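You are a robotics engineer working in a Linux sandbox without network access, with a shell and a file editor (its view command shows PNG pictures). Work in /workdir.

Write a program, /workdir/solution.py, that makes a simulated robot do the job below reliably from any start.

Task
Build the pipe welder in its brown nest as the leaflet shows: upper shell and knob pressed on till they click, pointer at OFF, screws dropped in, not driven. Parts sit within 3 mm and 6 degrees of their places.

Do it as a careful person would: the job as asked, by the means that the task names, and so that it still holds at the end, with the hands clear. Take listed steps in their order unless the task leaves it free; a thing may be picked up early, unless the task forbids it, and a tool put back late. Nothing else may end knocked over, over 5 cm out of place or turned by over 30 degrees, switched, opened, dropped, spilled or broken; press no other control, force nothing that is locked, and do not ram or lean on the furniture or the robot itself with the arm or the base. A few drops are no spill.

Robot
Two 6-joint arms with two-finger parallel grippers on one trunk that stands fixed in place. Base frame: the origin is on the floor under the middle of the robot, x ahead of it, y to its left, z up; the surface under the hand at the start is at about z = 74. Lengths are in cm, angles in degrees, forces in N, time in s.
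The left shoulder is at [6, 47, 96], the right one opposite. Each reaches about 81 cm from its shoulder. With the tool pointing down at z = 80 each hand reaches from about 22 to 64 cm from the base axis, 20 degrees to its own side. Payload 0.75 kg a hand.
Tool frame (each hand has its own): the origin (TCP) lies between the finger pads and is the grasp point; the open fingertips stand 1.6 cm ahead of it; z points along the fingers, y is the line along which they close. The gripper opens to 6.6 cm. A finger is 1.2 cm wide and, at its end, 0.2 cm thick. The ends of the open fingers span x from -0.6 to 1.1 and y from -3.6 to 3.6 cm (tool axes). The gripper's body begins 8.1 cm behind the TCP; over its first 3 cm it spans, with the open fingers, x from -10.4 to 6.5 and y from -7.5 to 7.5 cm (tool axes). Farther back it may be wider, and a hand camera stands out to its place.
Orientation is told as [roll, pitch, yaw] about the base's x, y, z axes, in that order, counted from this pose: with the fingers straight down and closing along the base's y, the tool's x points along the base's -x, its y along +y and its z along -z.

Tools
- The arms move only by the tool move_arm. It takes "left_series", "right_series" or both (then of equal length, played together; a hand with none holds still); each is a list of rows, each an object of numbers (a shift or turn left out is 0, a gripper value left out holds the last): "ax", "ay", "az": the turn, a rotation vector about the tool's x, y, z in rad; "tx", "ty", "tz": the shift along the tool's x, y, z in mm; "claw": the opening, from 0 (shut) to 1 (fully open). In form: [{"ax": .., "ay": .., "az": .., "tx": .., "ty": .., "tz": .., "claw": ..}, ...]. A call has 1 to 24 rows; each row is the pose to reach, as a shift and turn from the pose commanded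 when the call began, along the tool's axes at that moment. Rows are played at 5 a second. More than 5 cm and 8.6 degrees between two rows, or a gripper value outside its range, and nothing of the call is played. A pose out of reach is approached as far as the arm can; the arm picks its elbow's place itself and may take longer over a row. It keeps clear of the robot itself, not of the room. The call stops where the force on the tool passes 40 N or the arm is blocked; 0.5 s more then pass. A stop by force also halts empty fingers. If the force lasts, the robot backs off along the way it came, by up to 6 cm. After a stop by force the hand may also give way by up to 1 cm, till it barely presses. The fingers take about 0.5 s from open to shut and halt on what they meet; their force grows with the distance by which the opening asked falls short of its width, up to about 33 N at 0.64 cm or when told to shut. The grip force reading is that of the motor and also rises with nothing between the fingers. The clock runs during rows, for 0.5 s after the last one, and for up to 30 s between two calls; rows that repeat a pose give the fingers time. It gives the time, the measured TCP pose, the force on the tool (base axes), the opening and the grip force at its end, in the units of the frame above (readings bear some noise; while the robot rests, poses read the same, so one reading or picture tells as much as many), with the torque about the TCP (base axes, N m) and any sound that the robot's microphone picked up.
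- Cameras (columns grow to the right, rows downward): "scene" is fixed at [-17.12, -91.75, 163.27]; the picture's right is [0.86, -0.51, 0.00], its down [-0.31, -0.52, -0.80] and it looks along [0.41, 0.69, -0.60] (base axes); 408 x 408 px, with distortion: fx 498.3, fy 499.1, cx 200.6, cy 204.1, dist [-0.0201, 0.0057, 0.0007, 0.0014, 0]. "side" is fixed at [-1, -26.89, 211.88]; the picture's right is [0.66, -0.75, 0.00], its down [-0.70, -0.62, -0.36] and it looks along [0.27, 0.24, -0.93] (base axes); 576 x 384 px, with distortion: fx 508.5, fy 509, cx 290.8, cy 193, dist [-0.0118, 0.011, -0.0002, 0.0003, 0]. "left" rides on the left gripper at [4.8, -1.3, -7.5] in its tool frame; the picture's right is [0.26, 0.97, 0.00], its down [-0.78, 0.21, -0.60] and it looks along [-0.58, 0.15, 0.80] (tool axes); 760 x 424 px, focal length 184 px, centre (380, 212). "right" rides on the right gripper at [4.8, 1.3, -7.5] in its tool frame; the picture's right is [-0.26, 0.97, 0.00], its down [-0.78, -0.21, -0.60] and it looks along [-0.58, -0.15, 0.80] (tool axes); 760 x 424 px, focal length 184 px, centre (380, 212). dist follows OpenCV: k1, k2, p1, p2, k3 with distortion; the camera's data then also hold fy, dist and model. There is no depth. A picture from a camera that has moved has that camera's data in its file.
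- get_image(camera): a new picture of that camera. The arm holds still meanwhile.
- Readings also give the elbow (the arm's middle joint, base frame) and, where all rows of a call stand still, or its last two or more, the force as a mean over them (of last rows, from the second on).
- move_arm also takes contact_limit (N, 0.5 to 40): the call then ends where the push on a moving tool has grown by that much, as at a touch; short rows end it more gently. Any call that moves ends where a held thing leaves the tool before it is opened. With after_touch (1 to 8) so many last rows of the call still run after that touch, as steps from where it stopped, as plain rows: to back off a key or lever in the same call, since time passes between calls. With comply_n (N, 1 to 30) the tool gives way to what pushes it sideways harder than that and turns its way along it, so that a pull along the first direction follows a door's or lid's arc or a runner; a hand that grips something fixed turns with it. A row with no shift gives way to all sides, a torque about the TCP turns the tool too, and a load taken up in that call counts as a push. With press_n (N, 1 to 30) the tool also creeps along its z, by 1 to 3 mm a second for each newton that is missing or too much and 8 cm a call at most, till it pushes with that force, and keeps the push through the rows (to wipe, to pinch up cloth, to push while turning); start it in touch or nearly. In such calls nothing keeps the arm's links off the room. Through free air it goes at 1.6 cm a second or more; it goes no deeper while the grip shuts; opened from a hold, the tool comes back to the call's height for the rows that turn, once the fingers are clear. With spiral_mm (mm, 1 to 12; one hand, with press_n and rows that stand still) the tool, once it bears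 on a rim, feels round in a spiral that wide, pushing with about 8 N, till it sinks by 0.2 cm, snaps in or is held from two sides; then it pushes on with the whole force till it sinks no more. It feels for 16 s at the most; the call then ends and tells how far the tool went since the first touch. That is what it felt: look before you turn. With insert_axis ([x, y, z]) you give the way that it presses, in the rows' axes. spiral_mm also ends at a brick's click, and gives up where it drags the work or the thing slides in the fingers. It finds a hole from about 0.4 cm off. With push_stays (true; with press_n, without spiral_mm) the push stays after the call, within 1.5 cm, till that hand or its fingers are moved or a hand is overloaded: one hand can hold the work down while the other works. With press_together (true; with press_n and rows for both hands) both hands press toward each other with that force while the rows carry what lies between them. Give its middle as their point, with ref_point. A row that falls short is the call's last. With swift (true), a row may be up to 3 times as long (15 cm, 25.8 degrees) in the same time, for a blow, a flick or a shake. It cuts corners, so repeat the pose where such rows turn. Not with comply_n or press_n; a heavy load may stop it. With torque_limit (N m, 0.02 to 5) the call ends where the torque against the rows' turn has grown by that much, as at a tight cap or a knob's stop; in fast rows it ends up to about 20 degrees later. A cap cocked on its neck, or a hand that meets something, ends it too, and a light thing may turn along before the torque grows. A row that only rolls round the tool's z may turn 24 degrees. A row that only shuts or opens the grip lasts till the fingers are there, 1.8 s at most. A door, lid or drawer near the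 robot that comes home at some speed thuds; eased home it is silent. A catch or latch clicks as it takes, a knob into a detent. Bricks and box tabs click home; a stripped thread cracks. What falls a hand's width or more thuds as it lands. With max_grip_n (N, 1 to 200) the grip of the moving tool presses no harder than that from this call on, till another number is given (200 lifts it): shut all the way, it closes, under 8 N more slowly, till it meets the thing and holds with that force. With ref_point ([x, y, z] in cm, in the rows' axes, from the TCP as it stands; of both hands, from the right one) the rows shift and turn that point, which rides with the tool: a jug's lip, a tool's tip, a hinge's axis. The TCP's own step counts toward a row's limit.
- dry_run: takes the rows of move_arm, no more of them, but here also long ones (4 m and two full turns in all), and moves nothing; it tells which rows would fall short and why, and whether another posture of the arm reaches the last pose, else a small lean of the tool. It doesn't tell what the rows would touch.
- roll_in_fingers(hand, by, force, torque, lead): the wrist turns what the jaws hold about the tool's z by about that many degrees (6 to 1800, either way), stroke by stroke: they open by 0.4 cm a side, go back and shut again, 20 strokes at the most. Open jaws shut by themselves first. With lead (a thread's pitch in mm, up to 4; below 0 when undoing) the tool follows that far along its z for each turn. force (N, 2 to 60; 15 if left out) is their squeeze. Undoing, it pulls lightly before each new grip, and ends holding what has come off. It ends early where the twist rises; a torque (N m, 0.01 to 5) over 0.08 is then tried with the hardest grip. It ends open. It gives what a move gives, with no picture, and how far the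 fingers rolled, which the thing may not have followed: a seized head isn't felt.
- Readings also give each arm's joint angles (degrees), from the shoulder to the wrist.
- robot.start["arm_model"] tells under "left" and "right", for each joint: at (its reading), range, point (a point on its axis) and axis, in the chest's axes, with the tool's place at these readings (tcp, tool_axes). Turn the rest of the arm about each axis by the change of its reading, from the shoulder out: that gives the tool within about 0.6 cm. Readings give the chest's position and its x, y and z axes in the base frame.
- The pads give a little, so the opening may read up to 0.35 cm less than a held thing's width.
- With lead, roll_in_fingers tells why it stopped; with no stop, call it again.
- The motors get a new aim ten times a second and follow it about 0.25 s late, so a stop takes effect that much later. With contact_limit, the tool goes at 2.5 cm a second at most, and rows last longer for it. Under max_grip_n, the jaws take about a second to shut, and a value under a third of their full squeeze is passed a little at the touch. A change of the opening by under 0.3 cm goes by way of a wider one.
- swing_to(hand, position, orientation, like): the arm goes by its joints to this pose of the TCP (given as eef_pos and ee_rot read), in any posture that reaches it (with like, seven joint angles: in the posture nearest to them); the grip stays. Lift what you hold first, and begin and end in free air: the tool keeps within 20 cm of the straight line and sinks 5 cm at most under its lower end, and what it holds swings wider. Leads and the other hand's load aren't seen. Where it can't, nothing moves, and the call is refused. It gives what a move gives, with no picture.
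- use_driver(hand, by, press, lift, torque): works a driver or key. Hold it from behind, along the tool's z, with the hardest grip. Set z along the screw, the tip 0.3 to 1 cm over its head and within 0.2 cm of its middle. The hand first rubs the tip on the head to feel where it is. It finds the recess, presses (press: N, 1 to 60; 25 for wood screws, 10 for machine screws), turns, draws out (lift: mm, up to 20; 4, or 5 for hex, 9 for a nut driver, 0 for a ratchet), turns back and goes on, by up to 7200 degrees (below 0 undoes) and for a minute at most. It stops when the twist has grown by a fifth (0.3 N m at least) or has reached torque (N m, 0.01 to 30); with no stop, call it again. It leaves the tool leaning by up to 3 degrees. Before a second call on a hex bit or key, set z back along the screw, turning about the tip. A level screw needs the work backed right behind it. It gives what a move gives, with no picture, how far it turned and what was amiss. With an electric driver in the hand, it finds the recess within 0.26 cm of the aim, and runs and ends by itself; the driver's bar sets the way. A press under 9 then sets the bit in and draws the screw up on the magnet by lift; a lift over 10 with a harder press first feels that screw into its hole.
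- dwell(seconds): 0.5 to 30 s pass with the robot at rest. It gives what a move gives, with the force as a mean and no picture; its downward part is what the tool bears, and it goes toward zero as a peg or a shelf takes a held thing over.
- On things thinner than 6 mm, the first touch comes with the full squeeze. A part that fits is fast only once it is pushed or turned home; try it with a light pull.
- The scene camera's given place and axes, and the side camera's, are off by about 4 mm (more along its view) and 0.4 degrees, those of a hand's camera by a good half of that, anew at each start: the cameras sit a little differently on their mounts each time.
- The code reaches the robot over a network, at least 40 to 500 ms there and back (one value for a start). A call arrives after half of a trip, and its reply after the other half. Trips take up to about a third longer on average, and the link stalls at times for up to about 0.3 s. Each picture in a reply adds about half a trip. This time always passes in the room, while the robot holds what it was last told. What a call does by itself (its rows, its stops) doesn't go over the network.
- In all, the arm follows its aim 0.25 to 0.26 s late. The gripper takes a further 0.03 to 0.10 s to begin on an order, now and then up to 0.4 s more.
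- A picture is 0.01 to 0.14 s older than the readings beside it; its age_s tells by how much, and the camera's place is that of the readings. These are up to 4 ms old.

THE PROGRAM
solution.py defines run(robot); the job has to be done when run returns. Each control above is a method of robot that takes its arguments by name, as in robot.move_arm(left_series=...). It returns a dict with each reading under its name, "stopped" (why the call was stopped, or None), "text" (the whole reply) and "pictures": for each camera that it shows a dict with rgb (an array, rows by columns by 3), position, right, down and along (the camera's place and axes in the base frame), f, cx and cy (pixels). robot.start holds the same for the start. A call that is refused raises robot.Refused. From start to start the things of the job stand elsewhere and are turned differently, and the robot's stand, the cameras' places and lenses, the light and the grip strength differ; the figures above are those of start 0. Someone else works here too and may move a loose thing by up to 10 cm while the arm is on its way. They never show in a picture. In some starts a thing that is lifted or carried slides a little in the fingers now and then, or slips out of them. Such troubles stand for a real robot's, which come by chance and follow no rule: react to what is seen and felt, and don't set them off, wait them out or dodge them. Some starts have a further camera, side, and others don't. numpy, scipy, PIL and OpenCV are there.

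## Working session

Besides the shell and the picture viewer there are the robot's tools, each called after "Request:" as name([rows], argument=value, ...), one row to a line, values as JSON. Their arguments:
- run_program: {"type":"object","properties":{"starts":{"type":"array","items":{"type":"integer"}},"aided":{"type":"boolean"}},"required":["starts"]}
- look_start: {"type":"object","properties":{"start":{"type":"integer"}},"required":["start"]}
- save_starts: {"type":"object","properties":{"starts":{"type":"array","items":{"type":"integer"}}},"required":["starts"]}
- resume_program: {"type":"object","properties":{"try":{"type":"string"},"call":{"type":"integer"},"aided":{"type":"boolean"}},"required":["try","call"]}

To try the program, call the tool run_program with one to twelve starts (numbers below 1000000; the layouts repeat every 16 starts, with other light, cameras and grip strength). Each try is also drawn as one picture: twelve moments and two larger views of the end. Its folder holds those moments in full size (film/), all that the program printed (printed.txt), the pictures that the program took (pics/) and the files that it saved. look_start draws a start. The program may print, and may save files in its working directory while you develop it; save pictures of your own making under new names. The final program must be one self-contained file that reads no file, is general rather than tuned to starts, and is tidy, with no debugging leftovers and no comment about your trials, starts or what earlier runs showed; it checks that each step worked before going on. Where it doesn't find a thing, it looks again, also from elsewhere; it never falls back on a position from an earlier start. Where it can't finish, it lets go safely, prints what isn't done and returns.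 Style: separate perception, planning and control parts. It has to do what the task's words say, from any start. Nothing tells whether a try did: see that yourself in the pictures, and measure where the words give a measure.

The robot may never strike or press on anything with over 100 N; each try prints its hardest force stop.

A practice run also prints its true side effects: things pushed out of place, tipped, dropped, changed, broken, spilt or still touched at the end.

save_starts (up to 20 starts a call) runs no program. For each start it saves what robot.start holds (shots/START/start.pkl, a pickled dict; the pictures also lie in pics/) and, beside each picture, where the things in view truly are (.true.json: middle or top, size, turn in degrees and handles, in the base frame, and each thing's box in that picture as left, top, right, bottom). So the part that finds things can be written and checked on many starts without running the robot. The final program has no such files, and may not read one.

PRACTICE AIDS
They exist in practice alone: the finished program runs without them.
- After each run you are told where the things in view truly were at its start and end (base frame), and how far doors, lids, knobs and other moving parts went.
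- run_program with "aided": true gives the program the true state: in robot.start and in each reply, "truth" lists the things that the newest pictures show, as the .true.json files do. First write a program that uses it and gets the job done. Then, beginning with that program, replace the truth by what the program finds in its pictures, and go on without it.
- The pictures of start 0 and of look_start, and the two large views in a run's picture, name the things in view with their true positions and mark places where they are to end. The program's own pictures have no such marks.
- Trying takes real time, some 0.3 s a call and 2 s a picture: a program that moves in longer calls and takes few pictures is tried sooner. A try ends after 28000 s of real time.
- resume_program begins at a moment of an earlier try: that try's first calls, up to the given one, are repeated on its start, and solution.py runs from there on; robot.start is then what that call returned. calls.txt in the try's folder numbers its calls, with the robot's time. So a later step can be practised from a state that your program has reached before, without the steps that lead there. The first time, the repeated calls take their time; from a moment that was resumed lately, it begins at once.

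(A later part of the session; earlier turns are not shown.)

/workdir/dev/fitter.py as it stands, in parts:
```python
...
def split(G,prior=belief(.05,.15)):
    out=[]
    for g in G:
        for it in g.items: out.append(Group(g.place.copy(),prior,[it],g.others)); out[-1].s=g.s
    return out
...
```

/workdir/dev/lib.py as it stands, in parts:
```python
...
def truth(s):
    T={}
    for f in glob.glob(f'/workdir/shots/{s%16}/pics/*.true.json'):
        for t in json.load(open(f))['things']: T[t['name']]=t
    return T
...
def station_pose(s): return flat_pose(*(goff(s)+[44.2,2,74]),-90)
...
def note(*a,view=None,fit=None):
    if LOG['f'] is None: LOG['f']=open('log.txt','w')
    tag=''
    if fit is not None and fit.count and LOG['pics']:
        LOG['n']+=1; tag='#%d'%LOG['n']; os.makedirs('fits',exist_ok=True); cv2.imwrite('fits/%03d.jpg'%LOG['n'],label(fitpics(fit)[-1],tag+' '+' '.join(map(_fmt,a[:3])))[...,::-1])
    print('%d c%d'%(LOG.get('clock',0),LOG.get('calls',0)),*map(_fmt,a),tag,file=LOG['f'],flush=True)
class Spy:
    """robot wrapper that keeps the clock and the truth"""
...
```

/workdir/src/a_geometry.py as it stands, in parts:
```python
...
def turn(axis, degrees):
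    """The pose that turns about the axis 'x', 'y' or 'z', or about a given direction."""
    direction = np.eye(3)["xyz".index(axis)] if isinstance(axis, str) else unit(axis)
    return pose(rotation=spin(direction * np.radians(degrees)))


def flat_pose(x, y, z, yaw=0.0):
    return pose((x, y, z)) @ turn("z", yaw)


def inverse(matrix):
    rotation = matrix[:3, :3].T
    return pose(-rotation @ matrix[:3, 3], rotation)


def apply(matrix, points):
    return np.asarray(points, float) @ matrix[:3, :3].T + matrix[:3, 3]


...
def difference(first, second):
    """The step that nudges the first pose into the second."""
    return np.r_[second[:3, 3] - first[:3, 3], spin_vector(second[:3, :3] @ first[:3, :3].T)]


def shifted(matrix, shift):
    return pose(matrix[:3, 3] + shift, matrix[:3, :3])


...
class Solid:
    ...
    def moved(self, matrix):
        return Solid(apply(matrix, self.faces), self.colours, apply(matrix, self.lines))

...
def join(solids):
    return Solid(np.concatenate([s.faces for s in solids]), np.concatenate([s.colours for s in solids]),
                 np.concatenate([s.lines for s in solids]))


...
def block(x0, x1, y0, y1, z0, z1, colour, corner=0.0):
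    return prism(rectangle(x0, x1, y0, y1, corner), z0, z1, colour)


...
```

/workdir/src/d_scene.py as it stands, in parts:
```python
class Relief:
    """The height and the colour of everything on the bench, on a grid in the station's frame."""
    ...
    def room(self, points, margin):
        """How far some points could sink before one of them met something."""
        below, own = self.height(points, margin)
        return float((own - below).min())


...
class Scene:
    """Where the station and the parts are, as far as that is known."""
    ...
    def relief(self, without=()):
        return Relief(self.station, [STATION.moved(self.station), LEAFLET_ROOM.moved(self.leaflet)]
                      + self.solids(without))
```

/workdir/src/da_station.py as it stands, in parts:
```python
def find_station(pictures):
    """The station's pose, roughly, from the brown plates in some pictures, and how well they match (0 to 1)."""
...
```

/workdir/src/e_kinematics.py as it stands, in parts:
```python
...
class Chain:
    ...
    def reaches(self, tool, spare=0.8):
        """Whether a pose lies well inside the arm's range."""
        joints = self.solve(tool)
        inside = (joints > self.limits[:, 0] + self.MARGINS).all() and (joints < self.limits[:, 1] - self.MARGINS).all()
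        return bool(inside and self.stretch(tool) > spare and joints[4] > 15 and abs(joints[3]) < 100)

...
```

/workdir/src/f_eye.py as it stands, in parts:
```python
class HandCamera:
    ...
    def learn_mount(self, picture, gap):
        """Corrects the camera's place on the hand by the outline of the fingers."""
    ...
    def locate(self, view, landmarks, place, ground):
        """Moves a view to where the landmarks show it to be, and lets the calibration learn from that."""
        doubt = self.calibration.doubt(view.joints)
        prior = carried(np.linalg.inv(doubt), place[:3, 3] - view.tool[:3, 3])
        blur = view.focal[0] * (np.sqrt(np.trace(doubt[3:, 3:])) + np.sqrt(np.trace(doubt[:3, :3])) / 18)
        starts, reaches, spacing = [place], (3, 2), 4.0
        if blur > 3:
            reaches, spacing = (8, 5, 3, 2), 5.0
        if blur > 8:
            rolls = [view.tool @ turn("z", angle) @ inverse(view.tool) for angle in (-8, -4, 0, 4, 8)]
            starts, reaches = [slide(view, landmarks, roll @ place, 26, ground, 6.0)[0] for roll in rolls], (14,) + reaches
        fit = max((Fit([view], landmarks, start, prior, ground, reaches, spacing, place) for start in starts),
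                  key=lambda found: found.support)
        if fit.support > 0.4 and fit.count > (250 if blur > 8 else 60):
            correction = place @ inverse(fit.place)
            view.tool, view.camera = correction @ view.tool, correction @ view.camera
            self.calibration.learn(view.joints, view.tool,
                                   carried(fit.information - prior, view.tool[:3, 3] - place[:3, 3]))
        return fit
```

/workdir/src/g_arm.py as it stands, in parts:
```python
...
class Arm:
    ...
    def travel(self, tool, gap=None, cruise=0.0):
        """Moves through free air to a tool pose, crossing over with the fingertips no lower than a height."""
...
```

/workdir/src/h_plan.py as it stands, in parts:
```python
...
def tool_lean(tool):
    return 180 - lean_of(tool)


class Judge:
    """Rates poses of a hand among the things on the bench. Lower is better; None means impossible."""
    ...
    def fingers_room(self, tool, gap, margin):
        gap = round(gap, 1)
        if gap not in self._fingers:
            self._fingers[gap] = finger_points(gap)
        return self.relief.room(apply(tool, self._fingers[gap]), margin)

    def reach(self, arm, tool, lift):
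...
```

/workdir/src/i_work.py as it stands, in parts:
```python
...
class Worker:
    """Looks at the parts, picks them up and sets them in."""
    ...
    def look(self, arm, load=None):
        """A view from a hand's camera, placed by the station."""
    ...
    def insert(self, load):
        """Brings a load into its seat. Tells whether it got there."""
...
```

```bash
cd /workdir; cat src/i_work.py; cat dev/lib.py
```

```text
# ======================================================================================
# The job
# ======================================================================================

CRUISE = BENCH_Z + 8.0
PARKED = {"left": flat_pose(28, 45, 100, -5) @ DOWN, "right": flat_pose(28, -45, 100, 5) @ DOWN}


class Load:
    """A part in a hand. held is its pose in the tool's frame."""

    def __init__(self, name, move, held):
        self.name, self.kind, self.move, self.arm = name, KINDS[name], move, move.arm
        self.held, self.support = held, 0.0
        self.goal, self.twist = move.goal, pose()

    def place(self):
        return self.arm.tool @ self.held

    def miss(self):
        return self.goal[:3, 3] - self.place()[:3, 3]

    def height(self):
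        return -self.miss()[2]

    def entered(self):
        return self.height() < self.kind.entry - 0.22

    def state(self):
        return "(%.1f %.1f %.1f F%.0f)" % (*(10 * about_z(np.pi / 2) @ (-self.miss() - self.kind.entry * UP)), self.arm.force[2])


class Worker:
    """Looks at the parts, picks them up and sets them in."""

    def __init__(self, robot):
        self.robot = robot
        self.arms = [Arm(robot, side) for side in ("left", "right")]
        self.scene = None
        self.active = None

    def use(self, arm):
        """Parks the other arm."""
        for other in self.arms:
            if other is not arm and self.active is not arm and length((other.tool - PARKED[other.side])[:3, 3]) > 4:
                other.travel(PARKED[other.side], cruise=CRUISE + 3)
        self.active = arm

    def look(self, arm, load=None):
        """A view from a hand's camera, placed by the station."""
        picture, view = arm.look()
        if load is None and arm.camera.mount_views < 4 and arm.gap > 1:
            arm.camera.learn_mount(picture, arm.gap)
            view = arm.camera.view(picture, arm.gap)
        bare = view.hidden
        if load is not None:
            view.cover(load.kind.shape.moved(view.tool @ load.held), 5)
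        scene = self.scene
        others = join([BENCH_TOP.moved(scene.station)] + scene.solids([load.name] if load else []))
        fit = arm.camera.locate(view, STATION, scene.station, others)
        view.bare = bare
        note("look", arm.side, "%.2f" % fit.support, fit.count, difference(arm.calibration.tool(view.joints), view.tool))
        return view

    def aim_camera(self, arm, point, distance, spun=0.0):
        """A tool pose from which the camera has a point in plain view."""
        bearing = arm.chain.bearing(point)
        for lean in range(0, 60, 3):
            tool = turn("z", bearing) @ turn("y", -lean) @ turn("z", spun) @ DOWN
            tool = shifted(tool, point - apply(tool, [4.8 - 0.14 * distance, 0, -7.5 + distance]))
            if arm.chain.reaches(tool, 2):
                break
        return tool

    def find_resting(self, name, view, doubt):
        """Refines the pose of a part that stands somewhere."""
        kind, place = KINDS[name], self.scene.places[name]
        others = self.scene.backdrop([name], self.scene.middle(name))
        prior = belief([doubt, doubt, 0.04], [0.7, 0.7, 10 * doubt + 0.5])
        reach = int(np.clip(doubt * 25, 3, 12))
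        fit = Fit([view], kind.shape, place, prior, others, (reach, max(3, reach // 2), 3, 2), 2.0 if kind.radius < 4 else 3.0)
        note("rest", name, "%.2f" % fit.support, fit.count, difference(place, fit.place), view=view, fit=fit)
        return fit

    def find_held(self, load, view, doubt=1.0):
        """Refines the pose in the tool's frame of the part that the hand holds, which may have slid or turned."""
        shape, spacing = load.kind.shape, 2.0 if load.kind.radius < 4 else 3.0
        hidden, view.hidden = view.hidden, view.bare

        def fit_from(held, doubt, reaches):
            start = view.tool @ held
            prior = belief(np.array([0.12, 0.03, 0.12]) * doubt, np.array([1.5, 3, 1.5]) * doubt, view.tool)
            return Fit([view], shape, start, carried(prior, start[:3, 3] - apply(view.tool, TIP)), None, reaches, spacing)

        fit = fit_from(load.held, doubt, (6, 4, 3, 2))
        if fit.support < 0.88 * load.support:
            turned = [pose(TIP) @ turn("y", angle) @ pose(-TIP) @ load.held for angle in (0, -7, 7, -16, 16, -28, 28)]
            other = max((fit_from(held, 2.0, (9, 6, 4, 3, 2)) for held in turned), key=lambda found: found.support)
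            fit = other if other.support > 1.05 * fit.support else fit
        view.hidden = hidden
        found = inverse(view.tool) @ fit.place
        note("held", load.name, "%.2f" % fit.support, fit.count, difference(load.held, found), view=view, fit=fit)
        load.held, load.support = found, fit.support

    def find_shell(self, view):
        scene = self.scene
        others = scene.backdrop(["lower shell"], scene.middle("lower shell"))
        fit = Fit([view], SHAPES["lower shell"], scene.shell(), belief([0.08, 0.08, 0.04], [0.15, 0.15, 0.5]), others, (4, 3, 2))
        note("shell", "%.2f" % fit.support, fit.count, difference(scene.station @ SHELL_IN_NEST, fit.place), view=view, fit=fit)
        if fit.support > 0.3:
            scene.places["lower shell"] = fit.place

    def pick(self, name, move):
        """Takes a part up. Returns the load, or None."""
        arm, grasp, scene, kind = move.arm, move.grasp, self.scene, KINDS[name]
        self.use(arm)
        scene.places[name] = move.start
        gap = min(grasp.width + OPENING, FULL_GAP)
        tool = move.start @ grasp.hand
        rise = kind.high[2] - apply(grasp.hand, TIP)[2] + 0.8
        arm.travel(shifted(tool, rise * UP), max(gap, 2.5), CRUISE)
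        view = self.look(arm)
        fit = self.find_resting(name, view, 0.3 if kind.home is None else 0.06)
        scene.places[name] = place = fit.place
        tool = arm.tool @ inverse(view.tool) @ place @ grasp.hand
        miss = arm.home_in(tool, across=0.12, along=0.12, tries=3, gap=gap)
        held = inverse(arm.tool) @ tool @ inverse(grasp.hand)
        arm.set_gap(0)
        note("grip", name, miss, arm.gap, arm.reply[arm.side + "_grip_force"])
        held = shifted(inverse(grasp.hand), (apply(held, apply(grasp.hand, TIP)) - TIP) * [1, 0, 1])
        arm.rise(3.5)
        if arm.gap < grasp.width - 0.45:
            return None
        load = Load(name, move, held)
        self.find_held(load, self.look(arm, load))
        return load

    def carry(self, load, height):
        """Brings a load over its goal."""
        tool = load.goal @ inverse(load.held)
        load.arm.travel(shifted(tool, height * UP), None, CRUISE + apply(tool, TIP)[2] - load.goal[2, 3])
        self.sight(load)

    def sight(self, load):
        """Measures the load and its goal in one picture."""
        arm, scene = load.arm, self.scene
        view = self.look(arm, load)
        self.find_held(load, view, 0.5)
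        goal = load.move.goal
        if load.move.to_seat and scene.seated:
            self.find_shell(view)
            goal = scene.seat(load.name) @ load.twist
        load.goal = arm.tool @ inverse(view.tool) @ goal

    def set_down(self, load):
        arm = load.arm
        self.carry(load, 1.5)
        arm.glide(shifted(load.goal @ inverse(load.held), 0.5 * UP), step=0.6)
        arm.sink(load.height() + 0.1)
        place = load.place()
        self.let_go(load, OPENING)
        self.scene.places[load.name] = flat_pose(place[0, 3], place[1, 3], load.move.goal[2, 3], yaw_of(place))

    def let_go(self, load, opening):
        grasp = load.move.grasp
        load.arm.set_gap(min(grasp.width + opening, FULL_GAP))
        load.arm.rise(load.kind.high[2] - apply(grasp.hand, TIP)[2] + 1.0)

    def try_entry(self, load, way):
        """Lands a load on its seat's rim and feels for the way in. Tells whether it went in."""
        arm, kind = load.arm, load.kind
        across = unit((load.goal @ inverse(load.held))[:3, 1] * [1, 1, 0])
        along = np.cross(UP, across) * way
        landing = load.goal
        if kind.slant:
            landing = nudged(landing, np.r_[0.1 * along + 0.05 * UP, np.radians(kind.slant) * np.cross(along, UP)])
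        arm.home_in(shifted(landing, (kind.entry + 0.2) * UP) @ inverse(load.held), load.held[:3, 3], 0.08, 0.15, 3)
        trace = [load.state()]
        arm.sink(load.height() - kind.entry + (0.08 if kind.slant else 0.18))
        trace += ["land", load.state()]
        if not kind.slant and not load.entered() and arm.force[2] < 4:
            arm.sink(0.15)
            trace += [load.state()]
        if not kind.slant and not load.entered():
            toward = unit(load.miss() * [1, 1, 0])
            arm.sweep(*[toward * reach for reach in (0.2, 0.35, 0.35, 0, 0)])
            trace += ["sweep", load.state()]
        if not load.entered():
            miss = load.miss() * [1, 1, 0]
            middle, end = miss @ across, miss @ along - 0.24
            arm.sweep(*[across * (middle + side) + along * reach for side, reach in zip(
                [0.3, 0.3, -0.3, -0.3] * 3, np.linspace(end + 0.42, end, 12))], miss - 0.1 * along, miss - 0.1 * UP)
            trace += ["raster", load.state()]
        if not load.entered() and arm.force[2] < 4.5:
            arm.sink(0.15)
            trace += [load.state()]
        note("TRY", load.name, "IN" if load.entered() else "no", *trace)
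        return load.entered()

    def insert(self, load):
        """Brings a load into its seat. Tells whether it got there."""
        arm, kind = load.arm, load.kind
        load.twist = inverse(self.scene.seat(load.name)) @ load.goal
        self.carry(load, kind.entry + 1.2)
        for attempt in range(14):
            if self.try_entry(load, (-1) ** attempt):
                self.find_held(load, self.look(arm, load))
                note("in", load.state(), lean_of(load.place()))
                if load.entered() and lean_of(load.place()) < kind.slant + 3:
                    arm.sink(max(0.0, load.height() - kind.drop + 0.05), 0.2)
                    note("down", load.state())
                    if load.height() > kind.drop + 0.1 and arm.force[2] < 6:
                        arm.sink(load.height() - kind.drop + 0.05, 0.2)
                        note("down", load.state())
                    if load.height() < kind.drop + 0.25:
                        return True
            arm.rise(kind.entry + 0.7 - load.height())
            self.sight(load)
        return False

    def press(self, arm, tool, force):
        """Presses with the shut fingertips, from a pose a little above the touch. Returns what was heard."""
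        arm.travel(shifted(tool, 1.0 * UP), 0, CRUISE)
        arm.home_in(tool, across=0.2, along=0.3, tries=1)
        for step in range(12):
            arm.sink(0.25)
            note("press", apply(arm.tool, TIP) - apply(tool, TIP), arm.force, said(arm))
            if arm.force[2] > force:
                break
        arm.rise(2.0)
"""exec all src modules into one namespace"""
import os
os.environ.setdefault('OPENBLAS_NUM_THREADS','1')
import re,glob,pickle,sys,time,json
for _f in sorted(glob.glob('/workdir/src/*.py')): exec(compile(open(_f).read(),_f,'exec'),globals())
np.set_printoptions(precision=3,suppress=True,linewidth=200)
def tile(ims,w):
    ims=list(ims)
    while len(ims)%w: ims.append(ims[0]*0)
    return np.vstack([np.hstack(ims[i:i+w]) for i in range(0,len(ims),w)])
def label(im,t,y=16): return cv2.putText(np.ascontiguousarray(im),str(t),(4,y),0,.5,(255,0,255),1,cv2.LINE_AA)
def save(im,f='a'): cv2.imwrite(f'/workdir/v/{f}.png',np.ascontiguousarray(im[...,::-1]))
def Kmat(v): return np.array([[v.focal[0],0,v.centre[0]],[0,v.focal[1],v.centre[1]],[0,0,1]])
def ortho(v,frame,x0,x1,y0,y1,z,S,grid=True):
    """plane z of frame; image right = +x, up = +y"""
    o=apply(frame,[x0,y1,z]); H=Kmat(v)@v.camera[:3,:3].T@np.c_[frame[:3,0]/S,-frame[:3,1]/S,o-v.eye]
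    im=cv2.warpPerspective(v.rgb,H,(int((x1-x0)*S),int((y1-y0)*S)),flags=cv2.INTER_CUBIC|cv2.WARP_INVERSE_MAP)
    return gridded(im,x0,x1,y0,y1,S) if grid else im
def gridded(im,x0,x1,y0,y1,S):
    im=np.ascontiguousarray(im)
    for x in range(int(np.ceil(x0)),int(x1)+1):
        cv2.putText(im,str(x),(int((x-x0)*S)-5,12),0,.4,(255,0,255),1)
        for y in range(int(np.ceil(y0)),int(y1)+1): cv2.drawMarker(im,(int(round((x-x0)*S)),int(round((y1-y)*S))),(0,0,255),0,5)
    for y in range(int(np.ceil(y0)),int(y1)+1): cv2.putText(im,str(y),(0,int((y1-y)*S)+4),0,.4,(255,0,255),1)
    return im
def crop(v,c,half,n,pts=(),gamma=1.0):
    """virtual camera aimed at c; pts = list of (world points, colour)"""
    a=np.asarray(c)-v.eye; D=length(a); a=a/D; r=unit(-v.camera[:3,0]+a*(a@v.camera[:3,0])); d=np.cross(a,r); f=n/2*D/half
    K=np.array([[f,0,n/2],[0,f,n/2],[0,0,1]]); B=np.c_[r,d,a]
    im=cv2.warpPerspective(v.rgb,Kmat(v)@v.camera[:3,:3].T@B@np.linalg.inv(K),(n,n),flags=cv2.INTER_CUBIC|cv2.WARP_INVERSE_MAP)
    if gamma!=1: im=(255*(im/255.)**gamma).astype(np.uint8)
    for P,col in pts:
        if not len(P): continue
        u=(np.asarray(P)-v.eye)@B@K.T; u=u[:,:2]/u[:,2:]
        for x,y in u:
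            if 0<=x<n and 0<=y<n: cv2.circle(im,(int(x*16),int(y*16)),12,col,-1,cv2.LINE_AA,4)
    return im
def edgepts(v,solid,place,others=None,spacing=1.5): return apply(place,Outline(v,solid,place,others,spacing).points)
def overlay(v,items,s=2):
    im=cv2.resize(v.rgb,None,fx=s,fy=s,interpolation=cv2.INTER_CUBIC)
    for P,col in items:
        if len(P):
            for x,y in (v.project(P)+.5)*s-.5:
                if abs(x)<5000 and abs(y)<5000: cv2.circle(im,(int(x*16),int(y*16)),10,col,-1,cv2.LINE_AA,4)
    return im[::-1,::-1].copy()
def truth(s):
    T={}
    for f in glob.glob(f'/workdir/shots/{s%16}/pics/*.true.json'):
        for t in json.load(open(f))['things']: T[t['name']]=t
    return T
def goff(s): return np.array(truth(s)['mica shield']['centre'])-[58.4,-33,76]
def startof(s): return pickle.load(open(f'/workdir/shots/{s}/start.pkl','rb'))
def rot_rpy(rpy): return Rotation.from_euler('xyz',rpy,degrees=True).as_matrix()@np.diag([-1.,1,-1])
def tool_of(r,h): return pose(r[h+'_eef_pos'],rot_rpy(r[h+'_ee_rot']))
def data012(s): return pickle.load(open(f'/workdir/runs/012_start{s}/data.pkl','rb'))
def zoom(im,x0,x1,y0,y1,S,gamma=1.,step=10):
    """raw pixel crop with tick labels"""
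    c=cv2.resize(im[y0:y1,x0:x1],None,fx=S,fy=S,interpolation=cv2.INTER_CUBIC)
    c=np.ascontiguousarray((255*(c/255.)**gamma).astype(np.uint8))
    for x in range(-(-x0//step)*step,x1,step):
        cv2.putText(c,str(x),(int((x-x0+.5)*S)-10,10),0,.35,(255,0,255),1)
        for y in range(-(-y0//step)*step,y1,step): cv2.circle(c,(int((x-x0+.5)*S),int((y-y0+.5)*S)),1,(255,0,255),-1)
    for y in range(-(-y0//step)*step,y1,step): cv2.putText(c,str(y),(0,int((y-y0+.5)*S)+4),0,.35,(255,0,255),1)
    return c
def mask_fingers(v,cam,gap,grow=3):
    t=View({'rgb':v.rgb,'f':v.focal[0],'cx':380,'cy':212,'right':[1,0,0],'down':[0,1,0],'along':[0,0,1],'position':[0,0,0]},cam)
    m=np.zeros(v.rgb.shape[:2],np.uint8)
    for q in t.project(fingers(gap).faces): cv2.fillConvexPoly(m,np.rint(q*8).astype(np.int32),1,8,3)
    m[362:]=1; v.hidden=cv2.dilate(m,np.ones((2*grow+1,2*grow+1),np.uint8))
def handeye(shots,h):
    """shots = [(pic,reading)] -> nominal, corrected camera-in-tool"""
    from fitter import Group,bundle
    cam=[inverse(tool_of(r,h))@View(p).camera for p,r in shots]
    c=pose(np.median([k[:3,3] for k in cam],0),nearest_rotation(sum(k[:3,:3] for k in cam))); items=[]
    for p,r in shots:
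        gap=round(r[h+'_finger_gap'],2)
        if gap<.5: continue
        v=View(p,shifted(c,-c[:3,3])); v.hidden[335:]=1; items.append((v,gap))
    g=Group(pose(),belief([.2,.2,.45],.15,c),items)
    bundle(lambda P,a:fingers(a).at(*-c[:3,3]),{},[],[g],(25,18,12,8,4,2),6.,rim=True,verbose=False)
    return c,inverse(g.place@pose(-c[:3,3]))@shifted(c,-c[:3,3])
def station_pose(s): return flat_pose(*(goff(s)+[44.2,2,74]),-90)
def views(s,name=None):
    T,res=pickle.load(open(f'/tmp/views{s}.pkl','rb')); return [v for n,h,v in res if name is None or n.startswith(name)]
def showfit(v,fit,s=1):
    p=apply(fit.place,fit.outline.points); return label(overlay(v,[(p[fit.weights<.4],(255,0,0)),(p[fit.weights>=.4],(0,0,255))],s),'%.2f %d'%(fit.support,fit.count))
def best_views(V,c,n,maxd=30,elev=(0,90)):
    L=[]
    for v in V:
        d=np.asarray(c)-v.eye; e=np.degrees(np.arcsin(-unit(d)[2]))
        if v.local(c)[2]>2 and v.usable(v.project(c)+np.array([[0,0],[12,0],[-12,0],[0,12],[0,-12]])).all() and length(d)<maxd and elev[0]<=e<=elev[1]: L.append((length(d)*unit(v.local(c))[2],v))
    L.sort(key=lambda x:x[0]); return [v for _,v in L[:n]]
def scan_truth(s):
    T=pickle.load(open(f'/tmp/views{s}.pkl','rb'))[0]; return T if isinstance(T,dict) else {t['name']:t for t in T}
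def part_pose(s,name):
    t=truth(s)[name]; return flat_pose(t['centre'][0],t['centre'][1],t['foot_top_z'][0],t['yaw'])
def median_ortho(V,F,x0,x1,y0,y1,z,S,minel=40):
    acc=0;W=0
    xs,ys=np.meshgrid(x0+np.arange(int((x1-x0)*S))/S,y1-np.arange(int((y1-y0)*S))/S); P=apply(F,np.stack([xs,ys,0*xs+z],-1))
    for v in V:
        px=v.project(P); d=P-v.eye; D=np.linalg.norm(d,axis=-1); el=-d[...,2]/D
        w=(v.usable(px)&(v.local(P)[...,2]>1))*(el**2/D*10)**8
        im=cv2.remap(v.rgb,px.astype(np.float32),None,cv2.INTER_CUBIC).astype(float); acc=acc+im*w[...,None]; W=W+w
    return gridded((acc/np.maximum(W,1e-30)[...,None]).clip(0,255).astype(np.uint8),x0,x1,y0,y1,S)
def true_place(t,name):
    """pose from a truth entry (tilt direction unknown -> flat)"""
    k=KINDS[name]; p=flat_pose(*t['centre'],t['yaw'])
    return p@pose([0,0,-t['size'][2]/2])
def true_scene(s):
    sc=Scene(station_pose(s)); T=truth(s)
    for n in KINDS:
        if n in T and KINDS[n].home is None: sc.places[n]=true_place(T[n],n)
    if 'leaflet' in T: t=T['leaflet']; sc.leaflet=flat_pose(*t['centre'][:2],74,t['yaw'])@pose([0,-9.65,0])
    return sc
class FakeRobot:
    def __init__(s,k): s.start=startof(k)
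LOG={'f':None,'n':0,'robot':None,'pics':True}
def _fmt(a):
    if isinstance(a,np.ndarray):
        if a.shape==(6,): return '[%s|%s]'%(' '.join('%.1f'%(10*x) for x in a[:3]),' '.join('%.1f'%np.degrees(x) for x in a[3:]))
        return '['+' '.join('%.2f'%x for x in a.ravel())+']'
    return '%.2f'%a if isinstance(a,float) else str(a)
def note(*a,view=None,fit=None):
    if LOG['f'] is None: LOG['f']=open('log.txt','w')
    tag=''
    if fit is not None and fit.count and LOG['pics']:
        LOG['n']+=1; tag='#%d'%LOG['n']; os.makedirs('fits',exist_ok=True); cv2.imwrite('fits/%03d.jpg'%LOG['n'],label(fitpics(fit)[-1],tag+' '+' '.join(map(_fmt,a[:3])))[...,::-1])
    print('%d c%d'%(LOG.get('clock',0),LOG.get('calls',0)),*map(_fmt,a),tag,file=LOG['f'],flush=True)
class Spy:
    """robot wrapper that keeps the clock and the truth"""
    def __init__(s,r): s.r=r; s.start=r.start; s.Refused=r.Refused; s.truth={}; s.all=[]
    def __getattr__(s,k):
        f=getattr(s.r,k)
        def g(*a,**kw):
            o=f(*a,**kw); LOG['calls']=LOG.get('calls',0)+1; LOG['clock']=o.get('clock',LOG.get('clock',0))
            if o.get('truth'):
                t=o['truth']; s.all=t['things'] if isinstance(t,dict) else t; s.truth={x['name']:x for x in s.all}
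            if o.get('stopped'): note('STOPPED',o['stopped'])
            for l in o.get('text','').split('\n'):
                if 'sound' in l or 'hear' in l or 'microph' in l: note('SOUND',l,[k for k in o if not k.startswith(('left','right'))])
            return o
        return g
def said(arm): return ' / '.join(l for l in arm.reply['text'].split('\n') if not l.startswith(('left_','right_','clock','chest','left joints','right joints')))
def dev_start(robot):
    s=int(re.findall(r'start(\d+)',os.getcwd())[-1]); R=Spy(robot); dev_fill(R,s); w=Worker(R); w.scene=true_scene(s)
    for a in w.arms:
        note('mount',a.camera.learn_mount(R.start['pictures'][a.side],a.gap)); w.use(a)
        x=-6 if a.side=='left' else 10
        for (px,py),d,sp,g in (((x,0),25,0,6.6),((x,-2),20,50,4),((x*2,0),17,-50,2.5),((x,2),16,100 if a.side=='left' else -100,1.5)):
            a.travel(w.aim_camera(a,apply(w.scene.station,[px,py,1]),d,sp),g); w.look(a)
    return s,R,w

def dev_truth(R,w,n):
    t=R.truth.get(n) or (min((x for x in R.all if x['name']=='shell screw'),key=lambda x:length(x['centre']-w.scene.middle(n)),default=None) if n[:5]=='screw' else None)
    if t: note('TRUTH',n,apply(inverse(w.scene.seat(n)),t['centre'])-KINDS[n].middle,'yaw',round(wrap(t['yaw']-yaw_of(w.scene.seat(n)))),'tilt',t['tilt'],t['foot_top_z'])

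def dev_fill(R,s):
    """a resumed run's start lacks pictures and arm model"""
    R.start=st=dict(R.start); st['pictures']=dict(st.get('pictures') or {})
    for h in ('left','right'):
        if h not in st['pictures']: st['pictures'][h]=R.get_image(camera=h)['pictures'][h]
    for k in ('arm_model','chest position'):
        if k not in st: st[k]=startof(s%16)[k]

def fitpics(fit,n=360,dots=True):
    o=[];k=0
    for v,ol in fit.outlines:
        if len(ol)<6: continue
        p=apply(fit.place,ol.points); w=fit.weights[k:k+len(ol)]; k+=len(ol); c=(p.min(0)+p.max(0))/2
        o.append(crop(v,c,max(2.2,length(p.max(0)-p.min(0))*.6),n,[(p[w<.4],(255,0,0)),(p[w>=.4],(0,255,255))] if dots else [],.8))
    return o
def loadviews(f):
    o=[]
    for d in pickle.load(open(f,'rb')): v=View.__new__(View); v.__dict__=d; o.append(v)
    return o
```

```bash
cd /workdir; cat dev/t_stock.py dev/mkviews.py; cat solution.py | head -60; cat > /tmp/sc.py <<'E'
import sys; sys.path.insert(0,'/workdir/dev')
from lib import *
names=[n for n in KINDS if KINDS[n].home is None]
for s in range(16):
    S=inverse(station_pose(s)); T=truth(s)
    print(s,' '.join('%s(%d,%d)'%(n.split()[0][:4],*apply(S,T[n]['centre'])[:2]) for n in names if n in T))
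print(sorted(truth(0)))
E
python /tmp/sc.py
```

```text
from lib import *
LOOSE=[n for n,k in KINDS.items() if k.home is None]
for s in map(int,sys.argv[1:]):
    V=[v for v in loadviews('/tmp/sv%d.pkl'%s) if v.tag=='survey']; T=truth(s); ts=true_scene(s); sc=Scene(ts.station); sc.leaflet=ts.leaflet; t0=time.time()
    K=Stock(sc,V,LOOSE); K.hide(LEAFLET.moved(sc.leaflet)+block(-22,22,4,20,0,.3,WHITE).moved(sc.leaflet),6); print('start',s,'%.1fs'%(time.time()-t0)); ims=[]
    for n in sorted(LOOSE,key=lambda n:-KINDS[n].radius):
        t0=time.time(); P=K.peaks(n,6); t=T[n]; d=[length((p-t['centre'])[:2]) for _,p in P]; k=int(np.argmin(d)); t1=time.time()
        f=K.spot(P[k][1],KINDS[n].radius).identify(n); e=apply(f.place,KINDS[n].middle)-t['centre']
        print('%-15s'%n,'peaks',' '.join(('%.2f'+'*'*(i==k))%v for i,(v,_) in enumerate(P)).ljust(31),'d%.1f'%d[k],'| err',e.round(1),'yaw %.0f'%wrap(yaw_of(f.place)-t['yaw'],360/KINDS[n].turns),'tilt %.0f/%d'%(lean_of(f.place),t['tilt']),'sc %.1f q %.2f sup %.2f n%d'%(f.score,f.quality,f.fit.support,len(f.fit.outlines)),'%.1f+%.1fs'%(t1-t0,time.time()-t1))
        if KINDS[n].big: K.hide(KINDS[n].shape.moved(f.place))
        ims.append(label(fitpics(f.fit,180)[0],'%d %s'%(s,n[:8])))
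    pickle.dump(ims,open('/tmp/ims%d.pkl'%s,'wb'))
"""calibrated views of the 012 surveys -> /tmp/sv{s}.pkl"""
from lib import *
for s in map(int,sys.argv[1:]):
    m,D=data012(s); st=station_pose(s); out=[]; R=FakeRobot(s); others=BENCH_TOP.moved(st)
    for h in('right','left'):
        a=Arm(R,h); S=[(t,p,r) for t,hh,p,r,*_ in D if hh==h]; sup=[]
        for t,p,r in S[:3]+S[-3:]: a.camera.learn_mount(p,r[h+'_finger_gap'])
        for t,p,r in S[::-1]: v=a.camera.view(p,r[h+'_finger_gap']); a.camera.locate(v,STATION,st,others)
        for t,p,r in S:
            v=a.camera.view(p,r[h+'_finger_gap']); f=a.camera.locate(v,STATION,st,others); sup.append('%.2f'%f.support); v._smooth=None; v.tag=t; v.side=h; v.sup=f.support; out.append(v.__dict__)
        print(s,h,*sup)
    pickle.dump(out,open('/tmp/sv%d.pkl'%s,'wb'))
import sys; sys.path.insert(0,'/workdir/dev')
from lib import *
def run(robot):
    s,R,w=dev_start(robot); sc=w.scene; names=list(KINDS)
    for n in names[:11]: sc.places[n]=sc.seat(n); sc.seated.append(n)
    for n in names[11:]:
        k=KINDS[n]
        for t in range(3):
            m=Planner(sc,w.arms,n).next_move()
            if m is None: break
            a=m.arm; note('PLAN',n,a.side,m.grasp.rank,m.grasp.lean,m.to_seat)
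            L=w.pick(n,m)
            if L is None or m.to_seat: break
            w.set_down(L)
        if m is None or L is None: note('LOST',n); continue
        ok=w.insert(L); note('RESULT',n,ok)
        w.let_go(L,LETTING_GO if m.grasp.width>.7 and k.radius<4 else .7)
        sc.places[n]=m.goal; sc.seated.append(n); a.set_gap(min(6.6,m.grasp.width+2))
        v=w.look(a); f=w.find_resting(n,v,.15); dev_truth(R,w,n)
        if n in('upper shell','pointer knob'):
            P=apply(sc.seat(n),[-3.3,1.8,2.4] if n=='upper shell' else [0,0,2.2]); a=w.arms[1]; w.use(a)
            w.press(a,pose(P)@turn('z',30)@DOWN@pose(-TIP),28); a.set_gap(4); v=w.look(a); f=w.find_resting(n,v,.15); dev_truth(R,w,n)
    a.travel(PARKED[a.side],cruise=CRUISE)
0 lowe(-32,-12) lamp(12,-15) dial(15,10) shaf(29,-1) term(33,19) blue(40,-9) rock(20,-2) main(13,16) heat(-22,11) uppe(30,-9) poin(39,8)
1 lowe(-31,-7) lamp(34,-7) dial(5,19) shaf(21,9) term(8,-14) blue(35,18) rock(28,25) main(25,10) heat(-20,9) uppe(22,-10) poin(32,5)
2 lowe(-37,-8) lamp(31,23) dial(26,11) shaf(20,-3) term(17,17) blue(-2,8) rock(24,0) main(29,28) heat(-15,6) uppe(31,-11) poin(33,8)
3 lowe(-26,-8) lamp(8,-16) dial(29,8) shaf(0,8) term(13,18) blue(36,-3) rock(28,25) main(17,13) heat(-21,9) uppe(24,-10) poin(34,5)
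4 lowe(-31,-10) lamp(8,-11) dial(26,9) shaf(33,8) term(18,9) blue(27,22) rock(29,31) main(28,0) heat(-33,10) uppe(27,-10) poin(39,-3)
5 lowe(-29,-10) lamp(13,-14) dial(6,-12) shaf(24,11) term(22,7) blue(32,9) rock(39,-7) main(31,4) heat(-25,6) uppe(28,-11) poin(41,10)
6 lowe(-45,-7) lamp(15,11) dial(15,17) shaf(26,22) term(26,7) blue(19,-13) rock(20,4) main(31,21) heat(-32,15) uppe(30,-10) poin(41,-5)
7 lowe(-31,-11) lamp(16,-13) dial(16,14) shaf(37,22) term(39,8) blue(34,6) rock(12,-15) main(31,13) heat(-34,10) uppe(29,-10) poin(36,0)
8 lowe(-45,-8) lamp(16,-13) dial(38,0) shaf(33,24) term(18,22) blue(13,13) rock(23,18) main(6,-13) heat(-28,-2) uppe(30,-10) poin(39,8)
9 lowe(-31,-8) lamp(29,23) dial(18,-12) shaf(39,19) term(36,0) blue(31,11) rock(25,6) main(14,10) heat(-28,9) uppe(32,-10) poin(41,0)
10 lowe(-38,-11) lamp(14,17) dial(24,9) shaf(24,18) term(39,7) blue(41,10) rock(39,23) main(7,-13) heat(-20,10) uppe(31,-10) poin(33,2)
11 lowe(-32,-8) lamp(39,18) dial(-2,-11) shaf(11,11) term(28,17) blue(38,0) rock(12,16) main(22,-8) heat(-22,4) uppe(32,-9) poin(32,0)
12 lowe(-27,-8) lamp(13,16) dial(16,-13) shaf(41,-6) term(-4,16) blue(12,-12) rock(-8,-13) main(19,12) heat(-27,9) uppe(31,-7) poin(35,8)
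13 lowe(-35,-8) lamp(39,16) dial(41,-6) shaf(26,18) term(26,22) blue(19,3) rock(34,22) main(35,18) heat(-21,8) uppe(29,-12) poin(37,1)
14 lowe(-33,-7) lamp(12,-16) dial(42,5) shaf(26,0) term(18,16) blue(13,13) rock(11,-10) main(18,-16) heat(-31,8) uppe(32,-9) poin(39,13)
15 lowe(-26,-10) lamp(35,22) dial(13,11) shaf(25,14) term(28,24) blue(-2,-14) rock(4,-13) main(17,-16) heat(-27,10) uppe(32,-9) poin(36,5)
['blue capacitor', 'dial thermostat', 'green indicator', 'heater unit', 'lamp keeper', 'leaflet', 'lower shell', 'mains inlet', 'mica shield', 'pointer knob', 'red indicator', 'rocker switch', 'shaft bush', 'terminal block', 'upper shell']
```

```bash
cd /workdir; sed -i 's/slide(view, landmarks, roll @ place, 26, ground, 6.0)/slide(view, landmarks, roll @ place, 34, ground, 6.0)/' src/f_eye.py
cat > solution.py <<'E'
import sys; sys.path.insert(0,'/workdir/dev')
from lib import *
def vantage(w,judge,arm,point,distance,spun=0.0,gap=FULL_GAP):
    bearing=arm.chain.bearing(point)
    for lean in range(0,57,4):
        tool=turn("z",bearing)@turn("y",-lean)@turn("z",spun)@DOWN
        tool=shifted(tool,point-apply(tool,[4.8-0.14*distance,0,-7.5+distance]))
        if judge.reach(arm,tool,0) is not None and arm.chain.reaches(tool,2) and judge.relief.room(apply(tool,BODY_POINTS),1.5)>1.5 and judge.fingers_room(tool,gap,1.0)>1: return tool
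def run(robot):
    s=int(re.findall(r'start(\d+)',os.getcwd())[-1]); R=Spy(robot); w=Worker(R); P=R.start['pictures']
    st,sc=find_station([P[k] for k in P if k in('scene','side')]); note('station',sc,difference(station_pose(s),st))
    w.scene=Scene(st); out=[]
    J=Judge(Relief(st,[block(-60,50,-20,35,0,4.5,WHITE).moved(st)]+[LEAFLET_ROOM.moved(st@flat_pose(-3,20.5,0,y)) for y in(-13,0,13)]))
    for a in w.arms:
        note('mount',a.camera.learn_mount(P[a.side],a.gap)); w.use(a); L=a.side=='left'; x=-8 if L else 10
        todo=[('cal',(x,0),28,0,6.6),('cal',(x,-2),21,50,4),('cal',(x*2,0),18,-50,2.5),('cal',(x,2),17,100 if L else -100,1.5)]
        G=[(-12,-11),(-27,-11),(-42,-11),(-42,3),(-28,10),(-13,8)] if L else [(5,-11),(20,-11),(35,-11),(35,3),(20,3),(4,3),(4,15),(19,16),(35,15),(31,26)]
        todo+=[('survey',g,21,(-25 if L else 25),6.6) for g in G]
        for tag,(px,py),d,sp,g in todo:
            t=None
            for dd in (0,3,6):
                if t is None: t=vantage(w,J,a,apply(st,[px,py,1]),d+dd,sp,g)
            if t is None: note('NOPOSE',px,py); continue
            note('pose',px,py,tool_lean(t),t[2,3])
            a.travel(t,g,CRUISE); v=w.look(a); v._smooth=None; v.tag=tag; v.side=a.side; out.append(dict(v.__dict__))
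        note('cal',a.calibration.state)
    pickle.dump(out,open('/tmp/sv%d.pkl'%(s%16),'wb')); pickle.dump(st,open('/tmp/st%d.pkl'%(s%16),'wb'))
E
```

```text
(no output)
```

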